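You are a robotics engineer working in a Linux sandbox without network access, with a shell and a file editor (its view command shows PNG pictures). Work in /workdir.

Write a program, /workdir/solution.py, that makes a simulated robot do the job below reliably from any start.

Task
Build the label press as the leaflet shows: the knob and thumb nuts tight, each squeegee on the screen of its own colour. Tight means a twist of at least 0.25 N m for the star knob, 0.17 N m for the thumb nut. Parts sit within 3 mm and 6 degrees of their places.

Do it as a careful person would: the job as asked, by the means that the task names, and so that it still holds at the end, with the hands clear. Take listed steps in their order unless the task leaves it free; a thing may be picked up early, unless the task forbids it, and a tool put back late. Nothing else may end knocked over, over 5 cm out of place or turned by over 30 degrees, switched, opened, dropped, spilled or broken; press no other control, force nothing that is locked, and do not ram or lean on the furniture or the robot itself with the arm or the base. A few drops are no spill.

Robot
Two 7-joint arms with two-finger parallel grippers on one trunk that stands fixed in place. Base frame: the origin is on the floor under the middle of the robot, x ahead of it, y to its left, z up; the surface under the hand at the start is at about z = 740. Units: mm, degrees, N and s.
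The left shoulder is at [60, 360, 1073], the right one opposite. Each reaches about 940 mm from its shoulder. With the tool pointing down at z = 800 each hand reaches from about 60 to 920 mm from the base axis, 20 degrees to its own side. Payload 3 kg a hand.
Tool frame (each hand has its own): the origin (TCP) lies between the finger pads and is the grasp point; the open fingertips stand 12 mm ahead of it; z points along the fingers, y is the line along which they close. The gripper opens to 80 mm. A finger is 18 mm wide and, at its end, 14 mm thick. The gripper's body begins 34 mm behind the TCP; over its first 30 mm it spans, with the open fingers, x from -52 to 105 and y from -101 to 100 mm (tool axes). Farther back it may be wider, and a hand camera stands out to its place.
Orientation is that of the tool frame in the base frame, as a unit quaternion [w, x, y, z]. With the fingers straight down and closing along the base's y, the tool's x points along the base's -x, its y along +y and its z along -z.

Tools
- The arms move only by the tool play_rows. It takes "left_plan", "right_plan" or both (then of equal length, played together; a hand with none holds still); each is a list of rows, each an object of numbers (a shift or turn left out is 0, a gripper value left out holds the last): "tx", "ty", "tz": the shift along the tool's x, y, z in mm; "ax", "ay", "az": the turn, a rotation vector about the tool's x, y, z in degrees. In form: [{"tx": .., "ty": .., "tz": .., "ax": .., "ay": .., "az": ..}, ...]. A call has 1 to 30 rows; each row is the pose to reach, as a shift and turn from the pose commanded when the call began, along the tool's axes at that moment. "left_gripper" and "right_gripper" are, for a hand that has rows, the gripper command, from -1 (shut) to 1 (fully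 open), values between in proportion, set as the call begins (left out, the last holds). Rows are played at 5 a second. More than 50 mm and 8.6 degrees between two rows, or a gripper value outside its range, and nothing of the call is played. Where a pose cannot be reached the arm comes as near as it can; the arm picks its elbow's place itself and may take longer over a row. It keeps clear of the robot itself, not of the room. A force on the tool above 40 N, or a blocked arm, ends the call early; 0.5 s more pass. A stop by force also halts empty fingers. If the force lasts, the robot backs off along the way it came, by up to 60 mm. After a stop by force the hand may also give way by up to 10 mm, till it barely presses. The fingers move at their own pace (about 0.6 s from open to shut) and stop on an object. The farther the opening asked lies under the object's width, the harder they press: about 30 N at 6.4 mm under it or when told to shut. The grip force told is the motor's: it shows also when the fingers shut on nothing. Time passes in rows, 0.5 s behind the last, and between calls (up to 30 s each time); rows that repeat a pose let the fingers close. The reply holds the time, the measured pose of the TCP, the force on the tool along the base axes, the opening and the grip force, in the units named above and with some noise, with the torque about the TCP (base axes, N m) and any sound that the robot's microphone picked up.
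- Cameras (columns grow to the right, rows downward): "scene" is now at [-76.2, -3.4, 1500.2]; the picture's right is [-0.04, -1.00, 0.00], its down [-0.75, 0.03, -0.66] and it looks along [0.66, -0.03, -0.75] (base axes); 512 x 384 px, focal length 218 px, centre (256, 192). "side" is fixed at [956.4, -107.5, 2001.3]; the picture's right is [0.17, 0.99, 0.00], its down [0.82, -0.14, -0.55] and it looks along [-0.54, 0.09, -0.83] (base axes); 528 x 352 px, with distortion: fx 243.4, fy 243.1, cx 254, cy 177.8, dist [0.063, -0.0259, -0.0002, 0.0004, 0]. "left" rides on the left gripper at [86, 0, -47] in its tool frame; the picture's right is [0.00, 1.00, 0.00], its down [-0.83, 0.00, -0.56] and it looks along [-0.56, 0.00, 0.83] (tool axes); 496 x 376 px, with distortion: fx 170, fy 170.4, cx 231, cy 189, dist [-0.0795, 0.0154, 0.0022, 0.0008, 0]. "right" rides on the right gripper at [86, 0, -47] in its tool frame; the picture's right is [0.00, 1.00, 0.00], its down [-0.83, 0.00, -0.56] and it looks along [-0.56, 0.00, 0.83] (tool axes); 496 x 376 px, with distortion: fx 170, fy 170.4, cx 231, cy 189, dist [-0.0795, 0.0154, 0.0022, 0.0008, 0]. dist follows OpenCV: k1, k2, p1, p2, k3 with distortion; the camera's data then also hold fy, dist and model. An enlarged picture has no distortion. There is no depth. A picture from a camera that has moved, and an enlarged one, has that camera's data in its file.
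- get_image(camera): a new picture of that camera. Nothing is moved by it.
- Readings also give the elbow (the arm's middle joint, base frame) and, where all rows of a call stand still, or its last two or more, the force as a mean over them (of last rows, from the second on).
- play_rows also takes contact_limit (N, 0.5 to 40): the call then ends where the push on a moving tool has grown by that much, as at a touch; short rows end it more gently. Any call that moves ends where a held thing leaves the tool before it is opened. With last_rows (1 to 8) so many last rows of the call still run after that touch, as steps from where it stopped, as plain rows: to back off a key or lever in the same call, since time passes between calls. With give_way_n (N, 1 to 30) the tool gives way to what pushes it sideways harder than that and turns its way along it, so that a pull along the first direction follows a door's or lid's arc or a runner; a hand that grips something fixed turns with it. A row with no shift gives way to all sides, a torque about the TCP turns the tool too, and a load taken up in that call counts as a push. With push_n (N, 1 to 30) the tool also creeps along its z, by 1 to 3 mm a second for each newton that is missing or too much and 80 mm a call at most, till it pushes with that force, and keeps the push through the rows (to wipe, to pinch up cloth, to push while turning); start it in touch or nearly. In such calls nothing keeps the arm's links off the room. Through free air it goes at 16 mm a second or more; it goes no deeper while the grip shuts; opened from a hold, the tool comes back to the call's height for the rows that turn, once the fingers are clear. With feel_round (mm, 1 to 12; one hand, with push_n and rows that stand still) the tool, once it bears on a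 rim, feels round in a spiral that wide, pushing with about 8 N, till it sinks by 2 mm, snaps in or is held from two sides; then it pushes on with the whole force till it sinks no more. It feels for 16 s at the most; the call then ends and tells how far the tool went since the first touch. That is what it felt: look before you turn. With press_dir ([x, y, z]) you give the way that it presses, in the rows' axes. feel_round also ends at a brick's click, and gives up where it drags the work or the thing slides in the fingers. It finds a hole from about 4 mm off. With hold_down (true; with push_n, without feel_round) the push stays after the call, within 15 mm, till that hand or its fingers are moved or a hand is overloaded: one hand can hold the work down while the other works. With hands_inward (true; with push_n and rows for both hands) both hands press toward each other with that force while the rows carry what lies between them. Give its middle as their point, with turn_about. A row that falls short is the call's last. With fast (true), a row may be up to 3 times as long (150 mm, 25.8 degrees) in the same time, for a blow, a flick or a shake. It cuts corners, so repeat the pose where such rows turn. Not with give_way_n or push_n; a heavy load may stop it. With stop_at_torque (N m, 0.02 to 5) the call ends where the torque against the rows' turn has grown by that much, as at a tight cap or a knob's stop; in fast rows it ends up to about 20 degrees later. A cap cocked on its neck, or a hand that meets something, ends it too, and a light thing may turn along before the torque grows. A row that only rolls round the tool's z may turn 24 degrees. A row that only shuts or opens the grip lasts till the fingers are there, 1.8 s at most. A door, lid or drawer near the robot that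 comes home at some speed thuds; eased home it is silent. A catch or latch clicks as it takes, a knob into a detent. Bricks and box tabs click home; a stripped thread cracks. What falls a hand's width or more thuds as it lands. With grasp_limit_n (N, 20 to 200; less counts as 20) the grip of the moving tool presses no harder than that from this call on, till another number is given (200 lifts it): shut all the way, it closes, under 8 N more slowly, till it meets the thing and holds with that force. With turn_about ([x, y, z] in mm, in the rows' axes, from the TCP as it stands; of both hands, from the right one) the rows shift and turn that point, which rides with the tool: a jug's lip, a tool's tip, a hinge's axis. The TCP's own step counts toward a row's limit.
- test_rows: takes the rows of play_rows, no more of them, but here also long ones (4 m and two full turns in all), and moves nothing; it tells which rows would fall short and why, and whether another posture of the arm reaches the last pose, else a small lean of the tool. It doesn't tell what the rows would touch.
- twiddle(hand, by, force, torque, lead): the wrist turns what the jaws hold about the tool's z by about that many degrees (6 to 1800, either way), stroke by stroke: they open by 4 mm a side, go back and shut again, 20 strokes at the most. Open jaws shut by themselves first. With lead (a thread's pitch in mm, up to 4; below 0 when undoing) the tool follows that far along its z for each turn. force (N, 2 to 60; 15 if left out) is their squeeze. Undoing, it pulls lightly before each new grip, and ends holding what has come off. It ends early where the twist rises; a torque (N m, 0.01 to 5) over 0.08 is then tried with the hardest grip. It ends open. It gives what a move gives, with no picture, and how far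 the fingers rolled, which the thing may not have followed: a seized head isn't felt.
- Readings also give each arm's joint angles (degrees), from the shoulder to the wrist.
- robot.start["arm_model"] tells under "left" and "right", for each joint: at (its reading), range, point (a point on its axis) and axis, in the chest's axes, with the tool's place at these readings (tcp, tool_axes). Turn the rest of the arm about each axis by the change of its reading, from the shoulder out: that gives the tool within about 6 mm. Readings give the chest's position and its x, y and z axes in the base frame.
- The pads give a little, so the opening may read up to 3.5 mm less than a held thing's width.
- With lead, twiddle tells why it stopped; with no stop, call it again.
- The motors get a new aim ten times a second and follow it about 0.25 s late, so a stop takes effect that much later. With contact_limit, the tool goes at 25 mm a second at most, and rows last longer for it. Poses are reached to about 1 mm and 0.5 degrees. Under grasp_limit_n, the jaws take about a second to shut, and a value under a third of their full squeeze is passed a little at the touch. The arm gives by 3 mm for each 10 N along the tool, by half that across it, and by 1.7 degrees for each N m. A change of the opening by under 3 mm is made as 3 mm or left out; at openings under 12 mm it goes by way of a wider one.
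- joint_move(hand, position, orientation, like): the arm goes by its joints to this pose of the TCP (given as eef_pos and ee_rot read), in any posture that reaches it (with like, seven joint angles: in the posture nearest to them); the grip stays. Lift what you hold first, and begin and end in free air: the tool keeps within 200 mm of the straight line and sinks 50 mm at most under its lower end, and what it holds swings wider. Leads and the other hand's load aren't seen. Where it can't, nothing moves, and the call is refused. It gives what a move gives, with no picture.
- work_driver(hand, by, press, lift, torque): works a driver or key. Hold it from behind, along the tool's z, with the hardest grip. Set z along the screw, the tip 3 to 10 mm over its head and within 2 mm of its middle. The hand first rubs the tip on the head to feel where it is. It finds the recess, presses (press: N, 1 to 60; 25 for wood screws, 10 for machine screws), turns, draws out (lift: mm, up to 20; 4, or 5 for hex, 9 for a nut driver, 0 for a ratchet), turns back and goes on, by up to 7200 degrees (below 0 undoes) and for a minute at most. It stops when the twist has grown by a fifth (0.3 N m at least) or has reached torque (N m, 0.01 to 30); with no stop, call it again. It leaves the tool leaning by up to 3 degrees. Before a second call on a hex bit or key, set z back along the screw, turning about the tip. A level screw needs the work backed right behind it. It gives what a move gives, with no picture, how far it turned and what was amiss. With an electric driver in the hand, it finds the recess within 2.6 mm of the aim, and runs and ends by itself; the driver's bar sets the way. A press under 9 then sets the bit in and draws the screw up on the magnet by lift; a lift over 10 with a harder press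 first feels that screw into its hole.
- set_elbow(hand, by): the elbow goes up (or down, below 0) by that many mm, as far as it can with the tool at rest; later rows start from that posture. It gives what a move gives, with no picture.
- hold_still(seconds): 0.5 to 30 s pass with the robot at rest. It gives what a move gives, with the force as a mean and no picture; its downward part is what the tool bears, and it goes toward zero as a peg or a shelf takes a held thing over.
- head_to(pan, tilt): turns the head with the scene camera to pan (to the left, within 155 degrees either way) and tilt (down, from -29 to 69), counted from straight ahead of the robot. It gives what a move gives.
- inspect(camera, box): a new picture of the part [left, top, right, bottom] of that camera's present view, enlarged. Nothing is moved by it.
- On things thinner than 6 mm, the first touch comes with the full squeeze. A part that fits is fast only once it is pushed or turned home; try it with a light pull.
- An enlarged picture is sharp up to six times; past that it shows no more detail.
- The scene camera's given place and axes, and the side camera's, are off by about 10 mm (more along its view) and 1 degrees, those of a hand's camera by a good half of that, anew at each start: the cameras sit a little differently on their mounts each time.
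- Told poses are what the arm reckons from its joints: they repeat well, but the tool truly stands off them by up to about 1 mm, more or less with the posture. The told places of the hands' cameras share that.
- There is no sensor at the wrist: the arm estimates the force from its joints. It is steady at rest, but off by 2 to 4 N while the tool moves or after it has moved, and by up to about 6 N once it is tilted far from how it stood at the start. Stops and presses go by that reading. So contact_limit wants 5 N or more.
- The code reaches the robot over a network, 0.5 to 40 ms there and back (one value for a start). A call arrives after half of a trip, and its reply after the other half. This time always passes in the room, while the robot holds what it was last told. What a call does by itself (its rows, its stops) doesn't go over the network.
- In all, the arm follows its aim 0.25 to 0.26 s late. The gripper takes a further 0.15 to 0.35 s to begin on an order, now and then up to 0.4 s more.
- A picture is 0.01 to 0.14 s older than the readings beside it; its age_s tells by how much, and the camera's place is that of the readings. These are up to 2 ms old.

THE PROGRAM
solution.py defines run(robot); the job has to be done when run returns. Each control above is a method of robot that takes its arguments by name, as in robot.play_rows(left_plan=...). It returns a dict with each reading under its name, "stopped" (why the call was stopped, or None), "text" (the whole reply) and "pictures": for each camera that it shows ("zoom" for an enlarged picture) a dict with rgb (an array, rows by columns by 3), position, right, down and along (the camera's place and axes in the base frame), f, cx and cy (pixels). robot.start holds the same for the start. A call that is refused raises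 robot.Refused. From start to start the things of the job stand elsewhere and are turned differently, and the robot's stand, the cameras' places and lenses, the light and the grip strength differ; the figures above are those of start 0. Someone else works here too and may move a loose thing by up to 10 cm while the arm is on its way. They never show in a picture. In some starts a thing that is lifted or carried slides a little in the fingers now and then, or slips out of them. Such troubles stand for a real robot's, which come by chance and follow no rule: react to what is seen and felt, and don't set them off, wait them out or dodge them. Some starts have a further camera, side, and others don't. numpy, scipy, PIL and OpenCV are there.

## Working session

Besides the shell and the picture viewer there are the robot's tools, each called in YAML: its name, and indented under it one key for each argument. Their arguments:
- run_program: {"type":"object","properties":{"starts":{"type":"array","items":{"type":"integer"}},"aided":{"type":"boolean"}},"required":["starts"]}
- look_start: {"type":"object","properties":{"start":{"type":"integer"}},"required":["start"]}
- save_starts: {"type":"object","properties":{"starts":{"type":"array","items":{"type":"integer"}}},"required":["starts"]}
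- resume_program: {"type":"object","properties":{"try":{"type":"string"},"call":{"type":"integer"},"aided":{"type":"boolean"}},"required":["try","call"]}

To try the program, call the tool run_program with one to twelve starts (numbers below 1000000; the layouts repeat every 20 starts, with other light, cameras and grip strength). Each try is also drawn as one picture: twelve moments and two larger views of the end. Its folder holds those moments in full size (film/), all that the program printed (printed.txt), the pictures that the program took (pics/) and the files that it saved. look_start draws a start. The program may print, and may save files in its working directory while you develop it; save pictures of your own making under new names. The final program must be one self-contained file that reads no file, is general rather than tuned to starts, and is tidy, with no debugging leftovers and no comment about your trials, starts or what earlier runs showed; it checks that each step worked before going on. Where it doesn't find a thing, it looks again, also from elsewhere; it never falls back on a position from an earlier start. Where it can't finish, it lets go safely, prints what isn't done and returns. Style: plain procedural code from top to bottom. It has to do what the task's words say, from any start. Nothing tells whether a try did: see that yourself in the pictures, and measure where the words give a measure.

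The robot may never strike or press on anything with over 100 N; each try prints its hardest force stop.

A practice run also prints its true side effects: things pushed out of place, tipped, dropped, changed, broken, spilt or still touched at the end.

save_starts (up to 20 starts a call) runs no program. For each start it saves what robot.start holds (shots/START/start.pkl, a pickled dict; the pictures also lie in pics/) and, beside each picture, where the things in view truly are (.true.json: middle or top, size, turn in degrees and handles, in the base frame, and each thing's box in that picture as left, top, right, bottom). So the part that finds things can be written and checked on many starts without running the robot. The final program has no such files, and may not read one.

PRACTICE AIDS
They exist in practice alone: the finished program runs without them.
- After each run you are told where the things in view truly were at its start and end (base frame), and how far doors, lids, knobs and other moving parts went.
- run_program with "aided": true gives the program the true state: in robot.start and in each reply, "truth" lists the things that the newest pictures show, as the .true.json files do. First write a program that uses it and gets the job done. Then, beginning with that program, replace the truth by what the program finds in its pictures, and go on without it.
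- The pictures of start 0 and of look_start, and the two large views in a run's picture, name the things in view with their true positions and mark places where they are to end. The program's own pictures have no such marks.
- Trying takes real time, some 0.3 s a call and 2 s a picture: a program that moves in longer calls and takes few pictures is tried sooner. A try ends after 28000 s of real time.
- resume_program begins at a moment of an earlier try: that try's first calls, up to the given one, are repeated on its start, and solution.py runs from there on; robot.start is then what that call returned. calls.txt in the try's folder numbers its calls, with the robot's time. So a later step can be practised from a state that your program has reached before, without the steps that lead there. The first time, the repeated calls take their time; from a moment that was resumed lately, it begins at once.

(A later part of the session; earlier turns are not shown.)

```bash
cd /workdir; cut -c1-520 runs/015_start0/log.txt
```

```text
[602|1718] high left [619.9 250.5 998.9] [120.1 -81.2 -78.1 113.1 -77.1  96.9  54.7] [ 284.9  588.1 1138. ]
[603|1722] swung left [ 620.1  249.8 1000.3] [ 13.3   8.2  -2.2 119.1   0.5  52.5  10.5] [ 184.   334.  1374.2]
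[606|1726]    fit screen [1] sup 0.80 d <-1.87 2.21 -0.91 | 0.00 0.00 -0.91> at [ 590.85 -110.4   800.33] 2.80
[610|1729]    fit screen [1, 2] sup 0.78 d <-0.06 -0.01 -0.64 | 0.02 -0.00 0.06> at [ 590.79 -110.41  799.69] 2.90
[610|1729]    fit squeegee [2] sup 0.93 d <0.01 0.14 0.21 | -0.11 -0.28 0.05> at [ 593.94 -176.69  835.16] 2.70
[610|1729] slide red squeegee <0.01 0.14 0.21 | -0.11 -0.28 0.05> 0.93
[614|1735] insert red squeegee False [ 0.25 -0.54  0.52] [-0.7  1.3  3. ]
[617|1740] == state yellow squeegee
[621|1745]    fit squeegee [3] sup 0.91 d <-0.01 -0.37 -0.18 | 0.00 0.00 -0.07> at [514.99 188.5  749.71] 6.20
[625|1748]    fit squeegee [4] sup 0.88 d <-0.47 -0.51 -0.05 | -0.01 0.00 -0.00> at [514.57 187.94 749.66] 6.20
[625|1748]    fit squeegee [3, 4] sup 0.59 d <0.47 0.17 -0.50 | -0.02 -0.00 0.07> at [515.02 188.16 749.16] 6.30
[632|1756]    fit squeegee [5] sup 1.00 d <0.15 0.93 -0.05 | 0.04 0.02 -0.00> at [514.96 188.73 749.41] 6.30
[632|1756]    fit squeegee [5] sup 1.00 d <0.35 -0.02 -0.25 | 0.11 0.46 -0.13> at [514.36 188.58 749.67] 6.40
[637|1763]    fit screen [6] sup 0.85 d <0.47 1.69 -1.25 | 0.00 -0.01 -0.71> at [680.69 -10.08 799.83] 93.00
[641|1766]    fit screen [6, 7] sup 0.77 d <-0.11 0.03 0.07 | -0.00 0.04 0.03> at [680.67 -10.19 799.9 ] 93.10
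[641|1766]    fit squeegee [7] sup 0.99 d <0.21 0.02 -0.09 | 0.08 0.11 -0.19> at [746.31  -6.98 835.86] -86.60
[641|1766] slide yellow squeegee <0.21 0.02 -0.09 | 0.08 0.11 -0.19> 0.99
[647|1774] insert yellow squeegee False [0.3  0.01 0.33] [-1.2  1.8  3.8]
[652|1780]    fit squeegee [8] sup 1.00 d <-0.09 -0.33 0.46 | 0.03 0.11 -0.05> at [746.91  -6.72 815.34] 93.00
[652|1780] check yellow squeegee <-0.09 -0.33 0.46 | 0.03 0.11 -0.05> 1.00
[652|1780] after left [746.9  -6.4 900.1] [ 19.6  55.8  14.8  58.9 -13.4  66.7 -53.5] [ 341.1  237.2 1185.1]
[652|1780] == state black squeegee
[656|1785]    fit squeegee [9] sup 0.97 d <0.24 0.15 -0.22 | -0.00 0.00 0.15> at [674.06 206.19 749.69] 6.20
[660|1790]    fit squeegee [10] sup 0.94 d <0.15 0.12 -0.54 | 0.02 0.00 0.22> at [674.2  206.32 749.15] 6.50
[660|1790]    fit squeegee [9, 10] sup 0.87 d <-0.12 -0.05 -0.01 | 0.02 -0.00 -0.10> at [674.09 206.26 749.14] 6.40
[671|1802]    fit squeegee [11] sup 0.93 d <-0.11 -0.40 -0.12 | -0.00 0.00 0.16> at [674.24 205.87 749.26] 6.20
[671|1802]    fit squeegee [11] sup 1.00 d <-0.14 0.01 0.31 | -0.02 -0.66 0.03> at [674.75 205.95 748.95] 6.20
[676|1808]    fit screen [12] sup 0.57 d <-1.08 -0.65 -0.97 | 0.00 0.00 -0.82> at [490.09 -21.89 800.17] -87.10
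[680|1812]    fit screen [12, 13] sup 0.72 d <-0.76 -0.16 -0.16 | 0.01 -0.00 -0.10> at [489.9  -21.14 800.01] -87.20
[680|1812]    fit squeegee [13] sup 0.98 d <0.82 -0.12 -0.66 | 0.02 1.09 0.00> at [424.17 -23.82 835.9 ] -87.30
[680|1812] slide black squeegee <0.82 -0.12 -0.66 | 0.02 1.09 0.00> 0.98
[684|1819] insert black squeegee False [-0.27 -1.04 -0.16] [-0.8  2.6  4.4]
[689|1824]    fit squeegee [14] sup 0.90 d <0.31 -0.81 0.25 | -0.02 0.21 0.10> at [423.18 -24.71 815.27] -87.10
[689|1824] check black squeegee <0.31 -0.81 0.25 | -0.02 0.21 0.10> 0.90
[689|1824] after left [424.  -24.1 899.8] [ 23.1  13.   23.2 131.1  -8.4  37.6 -34.8] [ 181.   273.1 1364.1]
[689|1824] == state blue squeegee
[693|1829]    fit squeegee [15] sup 1.00 d <0.28 -0.21 -0.16 | 0.01 -0.00 0.04> at [594.74 197.25 749.74] 6.30
[697|1833]    fit squeegee [16] sup 0.92 d <-0.15 0.39 -0.31 | 0.01 0.00 0.43> at [594.54 197.62 749.43] 6.70
[697|1833]    fit squeegee [15, 16] sup 0.97 d <0.05 -0.41 -0.23 | 0.01 0.01 -0.31> at [594.64 197.22 749.2 ] 6.40
[704|1841]    fit squeegee [17] sup 0.93 d <0.43 -0.11 -0.44 | -0.00 0.01 -0.38> at [594.39 197.74 749.64] 7.10
[704|1841]    fit squeegee [17] sup 0.99 d <0.77 -0.28 -0.32 | 0.13 0.24 0.78> at [593.93 198.61 749.96] 6.30
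[709|1846]    fit screen [18] sup 0.83 d <-0.32 -0.58 -0.45 | 0.01 0.00 -1.00> at [580.65  79.72 800.53] -177.30
[713|1849]    fit screen [18, 19] sup 0.74 d <-0.06 0.28 -0.96 | 0.02 -0.00 0.03> at [580.72  79.44 799.57] -177.20
[713|1849]    fit squeegee [19] sup 0.98 d <-1.78 0.65 0.55 | -0.04 1.52 0.09> at [578.28 146.19 834.76] 2.00
[713|1849] slide blue squeegee <-1.78 0.65 0.55 | -0.04 1.52 0.09> 0.98
[716|1853]   stopped play_rows stopped in row 8 (left hand): the force on the tool changed by as much as was asked; the commanded pose now li
[717|1854] insert blue squeegee True [ 0.28  0.38 10.88] [-0.1  1.8  0.5]
[722|1859]    fit squeegee [20] sup 1.00 d <0.58 -0.14 0.51 | -0.02 -0.15 0.58> at [576.95 145.51 814.96] -176.70
[722|1859] check blue squeegee <0.58 -0.14 0.51 | -0.02 -0.15 0.58> 1.00
[722|1859] after left [577.8 144.5 899.4] [  6.   16.9  16.7 124.8  -7.8  39.2 -59.5] [ 223.8  318.9 1352. ]
[723|1862] park left [ 430.4  401.5 1030.1] [-11.5 -28.4   5.  153.4   3.   55.   -8.6] [ -14.9  337.  1390.1]
[728|1869]    fit nut [21] sup 0.63 d <-1.29 -0.45 -0.08 | -0.00 -0.00 0.00> at [589.52 -81.07 811.12] 3.70
[742|1883] red nut open [(3.1, -0.08), (2.1, -0.09), (1.1, -0.07), (0.1, -0.15)]
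[743|1885] width 23.70 29.80 [ 0.06 -0.05 -0.17]
[767|1907] red nut shut [(-0.1, 0.04), (-0.3, -0.04), (-1.1, 0.05), (-1.3, 0.02), (-2.2, 0.12), (-2.4, 0.0), (-4.4, 0.1), (-6.7, 0.05), (-8.5, 0.07), (-10.9, 0.08), (-12.9, -0.06), (-14.7, 0.0), (-16.4, -0.05), (-18.2, 0.06), (-20.4, 0.11), (-22.1, 0.14), (-24.2, 0.05), (-26.6, 0.05), (-28.4, 0.04), (-30.4, 0.06), (-32.5, 0.07), (-34.4, 0.03), (-36.4, -0.01), (-38.6, 0.02)]
[768|1908] opened [ 0.18 -0.08 -0.07]
[773|1916]    fit nut [22] sup 0.58 d <-0.90 0.80 0.20 | 0.00 0.00 -0.00> at [649.74 -13.45 811.29] 93.70
[783|1927] yellow nut open [(92.8, -0.05), (91.9, -0.03), (90.8, -0.06), (90.0, -0.03)]
[784|1928] width 23.70 29.90 [ 0.06 -0.18 -0.04]
[808|1950] yellow nut shut [(89.8, 0.16), (89.0, 0.18), (88.5, 0.08), (88.2, 0.09), (87.6, 0.15), (87.1, 0.04), (85.2, 0.03), (82.9, 0.0), (81.2, 0.02), (79.1, -0.09), (76.8, -0.05), (74.9, 0.03), (73.2, 0.09), (71.4, 0.26), (69.6, 0.05), (67.6, 0.12), (65.3, 0.2), (63.3, 0.26), (61.5, 0.15), (59.3, 0.18), (57.4, 0.15), (55.4, 0.02), (53.1, 0.0), (51.1, -0.05)]
[809|1952] opened [ 0.03 -0.1  -0.13]
[814|1957]    fit nut [23] sup 0.57 d <-0.99 -0.22 0.16 | 0.00 -0.00 -0.00> at [522.47 -19.86 811.29] -86.30
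[824|1968] black nut open [(92.8, -0.06), (91.7, -0.06), (90.6, -0.07), (89.7, -0.05)]
[825|1970] width 23.70 29.60 [ 0.11  0.09 -0.03]
[849|1992] black nut shut [(89.5, 0.1), (89.0, 0.07), (88.7, 0.06), (87.9, 0.18), (87.6, 0.15), (87.1, 0.12), (85.2, 0.14), (82.8, -0.11), (80.7, -0.16), (78.7, -0.14), (76.9, -0.21), (75.1, 0.02), (73.2, 0.15), (71.4, 0.21), (69.5, 0.14), (67.4, 0.21), (65.6, 0.25), (63.3, 0.22), (61.3, 0.3), (59.1, 0.16), (57.4, 0.03), (55.3, 0.09), (53.1, 0.11), (51.0, 0.03)]
[850|1993] opened [-0.03 -0.17 -0.04]
[855|1998]    fit nut [24] sup 0.70 d <0.56 0.41 0.21 | -0.00 -0.00 -0.00> at [581.92  46.76 811.23] -176.30
[865|2011] blue nut open [(2.9, -0.03), (1.9, 0.01), (0.9, 0.0), (0.0, -0.01)]
[866|2012] width 23.70 30.40 [-0.04  0.05 -0.14]
[890|2034] blue nut shut [(-0.1, 0.09), (-0.9, 0.16), (-1.3, 0.15), (-1.5, 0.11), (-2.4, 0.09), (-2.6, 0.16), (-4.5, 0.13), (-6.5, 0.06), (-8.5, 0.1), (-10.7, 0.05), (-13.0, -0.13), (-14.7, -0.04), (-16.9, 0.0), (-18.8, 0.06), (-20.3, 0.17), (-22.5, 0.11), (-24.5, 0.14), (-26.6, 0.19), (-28.4, 0.15), (-30.6, 0.11), (-32.6, -0.01), (-34.7, 0.0), (-36.5, -0.03), (-38.8, 0.1)]
[891|2036] opened [ 0.   -0.09 -0.04]
[896|2043]    fit knob [25] sup 0.79 d <0.10 -1.80 0.26 | -0.00 0.00 -10.51> at [584.83 -16.85 831.37] -96.80
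[906|2053] knob open [(33.1, -0.01), (32.2, -0.05), (31.1, -0.11), (30.1, -0.14)]
[907|2055] width 36.80 30.10 [0.29 0.18 0.2 ]
[931|2077] knob shut [(30.1, 0.05), (29.8, 0.42), (29.4, 0.45), (29.0, 0.21), (28.2, 0.41), (27.8, 0.44), (25.9, 0.48), (23.9, 0.37), (21.7, 0.41), (19.7, 0.38), (17.7, 0.26), (15.6, 0.36), (13.4, 0.33), (11.3, 0.33), (9.4, 0.21), (7.3, 0.01), (5.3, 0.15), (4.0, 0.43), (2.2, 0.57), (0.0, 0.58), (-1.7, 0.71), (-3.6, 0.72), (-5.5, 0.79), (-7.3, 0.64)]
[932|2079] opened [ 0.2  -0.03 -0.01]
[933|2081] end; cpu 4.43 pics 25
```

```bash
cd /workdir; ls; wc -l src/*.py; ls dev runs; cat dev/mk.sh dev/wrap.py
```

```text
__pycache__
dev
pics
runs
shots
solution.py
src
start0
   24 src/p00_head.py
   68 src/p10_geom.py
   78 src/p20_parts.py
  145 src/p30_edges.py
   81 src/p40_fit.py
  131 src/p50_motion.py
  116 src/p60_camera.py
  128 src/p70_find.py
   74 src/p75_plan.py
  154 src/p80_handle.py
   54 src/p90_run.py
 1053 total
dev:
all.png
ba.py
e1.py
e2.py
e3.py
e4.py
explib.py
g1.py
g2.py
g3.py
g4.py
m.png
m2.png
mk.sh
mont.py
mounts.pkl
off.py
orth.py
pf.py
show.py
t1.py
t2.py
t3.py
t4.py
t5.py
t6.py
vis.py
wrap.py

runs:
002_start0
003_start8
004_start0
005_start0
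006_start0
007_start0
007_start10
007_start13
007_start16
007_start2
007_start5
007_start7
007_start8
008_start0
009_start0
010_start0
011_start0
012_start0
013_start0
014_start0
015_start0
#!/bin/bash
# usage: mk.sh [stop_at] [resume_state] [extra file]
cd /workdir
cat src/p*.py dev/wrap.py > solution.py
echo "STOP_AT = '$1'" >> solution.py
echo "RESUME = '$2'" >> solution.py
[ -n "$3" ] && cat $3 >> solution.py
python3 -m py_compile solution.py && echo built


# ======================= development wrapper =======================
import pickle as _pk, time as _tm, traceback as _tb, os as _os
np.set_printoptions(suppress=True, linewidth=200, precision=2)
_log = open("log.txt", "w", buffering=1)
_D = {"calls": 0, "pics": 0, "truth": {}}
def _fmt(a):
    if isinstance(a, np.ndarray) and a.shape == (4, 4):
        return "<" + " ".join(f"{v:.2f}" for v in a[:3, 3]) + " | " + " ".join(f"{v:.2f}" for v in Rotation.from_matrix(a[:3, :3]).as_rotvec(degrees=True)) + ">"
    if isinstance(a, (float, np.floating)): return f"{a:.2f}"
    if isinstance(a, (list, tuple)) and len(a) and isinstance(a[0], float): return str(np.round(a, 2))
    return str(a)
def note(*a):
    print(f"[{_D['calls']}|{state['readings'].get('clock', 0):.0f}]", *map(_fmt, a), file=_log)
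_act = act
def act(name, **k):
    try:
        r = _act(name, **k)
    except Exception as e:
        note("REFUSED", name, e); raise
    _D["calls"] += 1
    if r.get("stopped"): note("  stopped", name, r["stopped"][:110])
    if "heard" in r["text"].lower() or "sound" in r["text"].lower():
        note("  SOUND", [l for l in r["text"].splitlines() if "heard" in l.lower() or "sound" in l.lower()])
    for t in r.get("truth") or []: _D["truth"][t["name"]] = t
    if "zoom" in r.get("pictures", {}): _D["rgb"] = r["pictures"]["zoom"]["rgb"]
    return r
_photograph = photograph
_os.makedirs("v", exist_ok=True)
def photograph(hand, points):
    v = _photograph(hand, points)
    _D["pics"] += 1; v["id"] = _D["pics"]; v["rgb"] = _D["rgb"]
    _pk.dump(dict({k: x for k, x in v.items() if k != "image"}, state={k: x for k, x in state.items() if k not in ("robot", "readings", "wide")}), open(f"v/{v['id']}.pkl", "wb"))
    return v
_refine = refine
_fits = open("fits.pkl", "wb")
def refine(views, solids, pose, spread, others=(), axes=None, reach=2.0):
    p, s = _refine(views, solids, pose, spread, others, axes, reach)
    kind = next((k for k, x in SOLIDS.items() if x[-1] is solids[-1]), "?")
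    ax = pose if axes is None else axes
    note("   fit", kind, [v["id"] for v in views], f"sup {s:.2f}", "d", inv(ax) @ p @ inv(pose) @ ax, "at", p[:3, 3], round(yaw_of(p), 1))
    _pk.dump(dict(kind=kind, ids=[v["id"] for v in views], start=pose, pose=p, support=s, spread=spread, axes=axes, reach=reach, solids=solids, others=others, screened=[v["screened"] for v in views], poses=[v["pose"] for v in views]), _fits); _fits.flush()
    return p, s
def _save(tag):
    note("== state", tag)
    _pk.dump({k: x for k, x in state.items() if k not in ("robot", "readings")}, open(f"state_{_D['calls']}.pkl", "wb"))
_fit = fit
def fit(name):
    _save(name)
    if name == STOP_AT: raise Trouble("dev stop")
    return _fit(name)
_prepare = prepare
def prepare():
    if RESUME:
        state.update(_pk.load(open(RESUME, "rb"))); _D["calls"] = int(RESUME.split("_")[-1][:-4]); state["settled"] = False
    else:
        _prepare()
_run = run
def run(robot):
    t = _tm.process_time()
    try:
        _run(robot)
    except Exception:
        note(_tb.format_exc()); print(_tb.format_exc()[-600:])
    note("end; cpu", _tm.process_time() - t, "pics", _D["pics"])
```

```bash
cd /workdir; cat src/p00_head.py src/p10_geom.py src/p20_parts.py src/p30_edges.py
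```

```text
"""Builds the label press in the leaflet's order.

Each hand calibrates its camera, finds the parts by colour and shape, and measures both the held part
and its seat just before fitting it. Lengths are in mm, angles in degrees, poses are 4 x 4 matrices.
"""
import functools
import itertools

import cv2
import numpy as np
from numpy.linalg import inv, norm
from scipy.optimize import least_squares
from scipy.spatial.transform import Rotation

UP = np.array([0.0, 0.0, 1.0])
SIDE = {"left": 1, "right": -1}
TABLE_Z, BOARD_Z = 740.0, 749.0
TRAVEL_Z = 900.0

state = {}


class Trouble(Exception):
    """A step that could not be done."""


# ---------------------------------------------------------------- frames and shapes

def turn_z(degrees):
    return Rotation.from_euler("z", degrees, degrees=True).as_matrix()


def turn_by(vector):
    return Rotation.from_rotvec(vector, degrees=True).as_matrix()


def frame(position=(0, 0, 0), rotation=np.eye(3)):
    matrix = np.eye(4)
    matrix[:3, :3], matrix[:3, 3] = rotation, position
    return matrix


def flat(x, y, z, yaw=0.0):
    return frame((x, y, z), turn_z(yaw))


def apply(pose, points):
    return np.asarray(points, float) @ pose[:3, :3].T + pose[:3, 3]


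def yaw_of(pose):
    return np.degrees(np.arctan2(pose[1, 0] - pose[0, 1], pose[0, 0] + pose[1, 1]))


def wrap(angle, period=360.0):
    return (angle + period / 2) % period - period / 2


def unit(vectors):
    return vectors / np.maximum(norm(vectors, axis=-1, keepdims=True), 1e-9)


def box(x0, x1, y0, y1, z0, z1, fillet=0.0):
    return "box", np.array([x0, y0, z0], float), np.array([x1, y1, z1], float), fillet


def rod(x, y, radius, z0, z1):
    return "rod", np.array([x, y]), radius, z0, z1


def hole(x, y, radius, z):
    return "hole", np.array([x, y]), radius, z


def lobed(radius, depth, lobes, z0, z1):
    return "lobed", radius, depth, lobes, z0, z1


def distance_to(solids, points):
    """How far each point lies from the nearest solid; below 0 inside one."""
    nearest = np.full(len(points), np.inf)
    for solid in solids:
        if solid[0] == "hole":
            continue
        if solid[0] == "box":
            over = np.maximum(solid[1] - points, points - solid[2])
        else:
            centre, radius = solid[1:3] if solid[0] == "rod" else (0, solid[1] - solid[2] / 3)
            over = np.c_[norm(points[:, :2] - centre, axis=1) - radius,
                         np.maximum(solid[-2] - points[:, 2], points[:, 2] - solid[-1])]
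        nearest = np.minimum(nearest, norm(np.maximum(over, 0), axis=1) + np.minimum(over.max(1), 0))
    return nearest


# ---------------------------------------------------------------- the parts
# Each part's frame has its origin in the middle of its underside, z up.

QUARTERS = ((1, 0), (0, 1), (-1, 0), (0, -1))
POST = (0.0, 50.0)
COLOURS = ("red", "yellow", "black", "blue")
ARM_YAW = {"black": 0.0, "red": 90.0, "yellow": 180.0, "blue": 270.0}

SOLIDS = {
    "base": [box(-65, 65, -125, 125, 0, 12, 1.5), rod(*POST, 7.9, 12, 88.4), rod(*POST, 4, 90, 104.6),
             rod(36, 14, 7.9, 12, 51), hole(36, 14, 3.8, 51), box(-8, 8, -82, -66, 12, 32.6)],
    "platen": [box(-12.7, 12.7, -12.7, 12.7, 0, 34), box(-28, 28, -28, 28, 34, 44, 3.0)],
    "spacer": [rod(0, 0, 14, 0, 30), hole(0, 0, 8.55, 30)],
    "ring": [rod(0, 0, 19, 0, 10), hole(0, 0, 8.55, 10)],
    "collar": [rod(0, 0, 16, 0, 8), hole(0, 0, 8.55, 8)],
    "hub": [box(-48, 48, -48, 48, 0, 7.8), rod(0, 0, 17, 7.8, 30), hole(0, 0, 8.55, 30),
            box(48, 92, -16, 16, 0, 7.8), box(-92, -48, -16, 16, 0, 7.8),
            box(-16, 16, 48, 92, 0, 7.8), box(-16, 16, -92, -48, 0, 7.8)]
           + [solid for x, y in QUARTERS for solid in (rod(34 * x, 34 * y, 3, 7.8, 19.7), rod(64 * x, 64 * y, 3, 7.8, 27.5),
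                                                       hole(36 * (x + y), 36 * (x - y), 3.75, 7.9))],
    "pin": [rod(0, 0, 3, 0, 28), rod(0, 0, 7.95, 28.3, 45)],
    "knob": [lobed(19.5, 2.9, 6, 0, 19.7), hole(0, 0, 4.3, 19.7)],
    "nut": [rod(0, 0, 11.8, 0, 16), hole(0, 0, 3.3, 16)],
    "screen": [box(-45, 45, 4, 16, 0, 14), box(-45, 45, -72, -60, 0, 14), box(-45, -33, -60, 4, 0, 14),
               box(33, 45, -60, 4, 0, 14), box(-33, 33, -60, 4, 0, 0.6), box(-11.8, 11.8, 16, 72, 0, 10),
               hole(0, 32, 3.8, 10), hole(0, 62, 3.8, 10), box(-29, 29, -72, -69, 14, 27), box(-29, 29, -63, -60, 14, 27),
               box(-29, -26, -69, -63, 14, 27), box(26, 29, -69, -63, 14, 27)],
    "squeegee": [box(-25, 25, -2, 2, 0, 12), box(-27, 27, -7, 7, 12, 38, 2.2)],
    "leaflet": [box(0.36 * z, 150, -215, 215, z, z + 20) for z in range(0, 280, 20)],
}
HEIGHT = {"base": 106, "platen": 44, "spacer": 30, "ring": 10, "collar": 8, "hub": 30, "pin": 46, "knob": 20,
          "nut": 16, "screen": 27, "squeegee": 38, "leaflet": 280}
RADIUS = {"base": 142, "platen": 40, "spacer": 14, "ring": 19, "collar": 16, "hub": 94, "pin": 8, "knob": 20,
          "nut": 12, "screen": 85, "squeegee": 28, "leaflet": 265}
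# The turn after which a part looks the same again; round parts have none.
PERIOD = {"base": 360, "platen": 90, "hub": 90, "knob": 60, "screen": 360, "squeegee": 180}

# For each part, in the leaflet's order: the hand that fits it, the part that carries it and its pose on that part.
PLAN = {"platen": ("right", "base", flat(0, -74, 12)), "spacer": ("right", "base", flat(*POST, 12)),
        "ring": ("right", "base", flat(*POST, 42)), "hub": ("right", "base", flat(*POST, 52)),
        "pin": ("right", "hub", flat(36, -36, -20)), "collar": ("right", "hub", flat(0, 0, 30)),
        "knob": ("right", "base", flat(*POST, 90))}
PLAN.update({f"{c} screen": ("left", "hub", flat(0, 0, 0, ARM_YAW[c]) @ flat(0, -96, 8)) for c in COLOURS})
PLAN.update({f"{c} nut": ("right", "hub", flat(0, 0, 0, ARM_YAW[c]) @ flat(0, -64, 18)) for c in COLOURS})
PLAN.update({f"{c} squeegee": ("left", f"{c} screen", flat(0, -66, 15)) for c in COLOURS})

# How the pads can hold each part: the grip point, the part's width there and the turns of the hand.
ANY_TURN = range(0, 360, 30)
GRIPS = {"base": [((0, -74, 28), 16, (0, 90, 180, 270))], "platen": [((0, 0, 43), 56, (0, 90, 180, 270))],
         "spacer": [((0, 0, 30), 28, ANY_TURN)], "ring": [((0, 0, 13.5), 38, ANY_TURN)],
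         "hub": [((0, 0, 27), 34, (45, 135, 225, 315))], "pin": [((0, 0, 43), 16, ANY_TURN)],
         "collar": [((0, 0, 13.5), 32, ANY_TURN)], "knob": [((0, 0, 17), 37, range(0, 360, 60))],
         "nut": [((0, 0, 18), 23.6, ANY_TURN)],
         "screen": [((0, 30, 14), 23.6, (270,)), ((39, -16, 16), 12, (90, 270)), ((-39, -16, 16), 12, (90, 270))],
         "squeegee": [((0, 0, 33), 14, (0, 180)), ((0, 0, 35), 54, (90, 270))]}
# How far above its seat a part meets its pin or hole, and how far above it the hand has to let go.
ENTRY = {"platen": 22, "spacer": 94, "ring": 64, "hub": 54, "pin": 28, "collar": 24, "knob": 16, "screen": 20,
         "nut": 10, "squeegee": 12}
SLIDE = {"spacer": 33, "ring": 20}
TORQUE = {"knob": 0.34, "nut": 0.24}
PITCH = {"knob": 1.25, "nut": 1.0}


def kind_of(name):
    return name.split()[-1]


def shown_solids(name):
    """The pin's shaft and a squeegee's blade are out of sight while the part stands."""
    return SOLIDS[kind_of(name)][kind_of(name) in ("pin", "squeegee"):]


def hand_solids(opening):
    fingers = [box(-9.5, 9.5, *sorted((side * (opening / 2 + low), side * (opening / 2 + high))), far, near)
               for side in (-1, 1) for low, high, near, far in ((0, 14, 12, -6), (5, 19, -6, -14), (7, 26, -14, -34))]
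    return fingers + [box(-20, 20, -101, 101, -130, -34), box(-53, -20, -22, 22, -90, -45), rod(0, 0, 48, -230, -100)]


# ---------------------------------------------------------------- matching shapes to pictures

def spaced(length, step):
    count = max(2, int(length / step))
    return (np.arange(count) + 0.5) / count


def box_edges(solid, eye, step):
    _, low, high, fillet = solid
    ends = np.array([low + fillet, high - fillet])
    for along, a, b in ((0, 1, 2), (1, 2, 0), (2, 0, 1)):
        share = spaced(ends[1, along] - ends[0, along], step)
        for i, j in ((0, 0), (0, 1), (1, 0), (1, 1)):
            faces = int((eye[a] > ends[i, a]) == i) + int((eye[b] > ends[j, b]) == j)
            if faces == 0 or (fillet and faces == 2):
                continue
            points = np.zeros((len(share), 3))
            points[:, along] = ends[0, along] + share * (ends[1, along] - ends[0, along])
            points[:, a], points[:, b] = ends[i, a], ends[j, b]
            tangents = np.tile(np.eye(3)[along], (len(share), 1))
            if fillet:
                out = unit(np.cross(tangents, points - eye))
                points += fillet * out * np.sign(out[:, [a]] * (2 * i - 1) + out[:, [b]] * (2 * j - 1))
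            yield points, tangents


def round_edges(solid, eye, step):
    if solid[0] == "lobed":
        _, radius, depth, lobes, *levels = solid
        centre = np.zeros(2)
    else:
        _, centre, radius, *levels = solid
        depth, lobes = 0.0, 0
    angle = 2 * np.pi * spaced(max(2 * np.pi * radius, 14 * step), step)
    out = np.c_[np.cos(angle), np.sin(angle)]
    side = np.c_[-out[:, 1], out[:, 0]]
    reach = radius - depth / 2 * (1 - np.cos(lobes * angle))
    rim = centre + reach[:, None] * out
    along = unit(reach[:, None] * side - (depth / 2 * lobes * np.sin(lobes * angle))[:, None] * out)
    facing = ((eye[:2] - rim) * np.c_[along[:, 1], -along[:, 0]]).sum(1) > 0
    for z in levels:
        cap = (eye[2] > z) == (z == levels[-1])
        seen = np.full(len(rim), cap) | (facing & (solid[0] != "hole"))
        yield np.c_[rim, np.full(len(rim), z)][seen], np.c_[along, np.zeros(len(rim))][seen]
    away = eye[:2] - centre
    if solid[0] == "rod" and norm(away) > radius:
        heights = levels[0] + spaced(levels[1] - levels[0], step) * (levels[1] - levels[0])
        for sign in (-1, 1):
            at = np.arctan2(away[1], away[0]) + sign * np.arccos(radius / norm(away))
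            foot = centre + radius * np.array([np.cos(at), np.sin(at)])
            yield np.c_[np.tile(foot, (len(heights), 1)), heights], np.tile(UP, (len(heights), 1))


def blocked(solids, points, eye, margin):
    """Which points the solids, grown by margin, hide from the eye."""
    ray = eye - points
    ray[np.abs(ray) < 1e-6] = 1e-6
    hidden = np.zeros(len(points), bool)
    for solid in solids:
        if solid[0] == "box":
            grow = margin - 0.45 * solid[3]
            a, b = (solid[1] - grow - points) / ray, (solid[2] + grow - points) / ray
            first, last = np.minimum(a, b).max(1), np.maximum(a, b).min(1)
        elif solid[0] == "hole":
            continue
        else:
            centre, radius = (solid[1], solid[2]) if solid[0] == "rod" else (0, solid[1] - solid[2] * (margin < 0))
            a, b = (solid[-2] - margin - points[:, 2]) / ray[:, 2], (solid[-1] + margin - points[:, 2]) / ray[:, 2]
            offset, speed = points[:, :2] - centre, (ray[:, :2] ** 2).sum(1)
            middle = -(offset * ray[:, :2]).sum(1) / speed
            square = middle ** 2 - ((offset ** 2).sum(1) - (radius + margin) ** 2) / speed
            half = np.where(square > 0, np.sqrt(np.abs(square)), -1.0)
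            first, last = np.maximum(np.minimum(a, b), middle - half), np.minimum(np.maximum(a, b), middle + half)
        hidden |= (last > np.maximum(first, 0)) & (first < 1)
    return hidden


def edges_of(solids, eye, step):
    pieces = [piece for solid in solids
              for piece in (box_edges if solid[0] == "box" else round_edges)(solid, eye, step)]
    return np.vstack([p for p, _ in pieces]), np.vstack([t for _, t in pieces])


def pixels_of(view, points):
    local = (np.asarray(points, float) - view["pose"][:3, 3]) @ view["pose"][:3, :3]
    x, y = (local[..., i] / np.maximum(local[..., 2], 1.0) for i in (0, 1))
    if view["lens"] is not None:
        k1, k2, p1, p2 = view["lens"][:4]
        r = x * x + y * y
        k = 1 + k1 * r + k2 * r * r
        x, y = x * k + 2 * p1 * x * y + p2 * (r + 2 * x * x), y * k + p1 * (r + 2 * y * y) + 2 * p2 * x * y
    return np.stack([x, y], -1) * view["focal"] + view["centre"]


def inside(view, pixels, border=4):
    height, width = view["image"].shape[:2]
    return ((pixels > border) & (pixels < (width - 1 - border, height - 1 - border))).all(-1)


def sample(image, pixels):
    grid = pixels.reshape(len(pixels), -1, 2).astype(np.float32)
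    values = cv2.remap(image, grid, None, cv2.INTER_LINEAR, borderMode=cv2.BORDER_REPLICATE)
    return values.reshape(pixels.shape[:-1] + image.shape[2:])


def normals_of(view, points, tangents):
    along = unit(pixels_of(view, points + 0.2 * tangents) - pixels_of(view, points))
    return np.stack([-along[..., 1], along[..., 0]], -1)


def visible_edges(view, solids, pose, step, others=()):
    """Edge points and directions of a posed shape that this view shows, in the shape's own frame."""
    eye = view["pose"][:3, 3]
    points, tangents = edges_of(solids, apply(inv(pose), eye), step)
    world = apply(pose, points)
    keep = ~blocked(solids, points, apply(inv(pose), eye), -0.15) & inside(view, pixels_of(view, world))
    for shape, place, margin in list(others) + view["screened"]:
        keep &= ~blocked(shape, apply(inv(place), world), apply(inv(place), eye), margin)
    return points[keep], tangents[keep]


def edge_offsets(view, pixels, normals, reach):
    """How far along its normal the likeliest edge lies from each pixel, and how clear that edge is."""
    steps = np.arange(-np.ceil(reach) - 1.5, np.ceil(reach) + 1.6, 0.5)
    sideways = np.c_[normals[:, 1], -normals[:, 0]]
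    line = pixels[:, None] + steps[:, None] * normals[:, None]
    profile = sum(sample(view["image"], line + shift * sideways[:, None]) for shift in (-2, -1, 0, 1, 2)) / 5
    slope = norm(profile[:, 2:] - profile[:, :-2], axis=2)
    before, middle, after, steps = slope[:, :-2], slope[:, 1:-1], slope[:, 2:], steps[2:-2]
    merit = np.where((middle > before) & (middle >= after), middle, 0) ** 0.7 * np.exp(-(steps / reach) ** 2)
    best = np.arange(len(pixels)), merit.argmax(1)
    bend = np.maximum(2 * middle[best] - before[best] - after[best], 1e-6)
    offsets = steps[best[1]] + np.clip(0.25 * (after[best] - before[best]) / bend, -0.25, 0.25)
    return offsets, np.clip(middle[best] / view["grain"] - 1.0, 0, 3) / 3 * (merit[best] > 0)


def make_view(picture, pose):
    image = cv2.GaussianBlur(picture["rgb"].astype(np.float32), (0, 0), 0.9)
    slope = norm(image[1:, 1:] - image[1:, :-1], axis=2), norm(image[1:, 1:] - image[:-1, 1:], axis=2)
    return {"image": image, "pose": pose, "lens": picture.get("dist"), "screened": [],
            "focal": np.array([picture["f"], picture.get("fy", picture["f"])]),
            "centre": np.array([picture["cx"], picture["cy"]]) - 0.5,
            "grain": max(0.6, float(np.median(np.minimum(*slope))) * 1.3)}
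```

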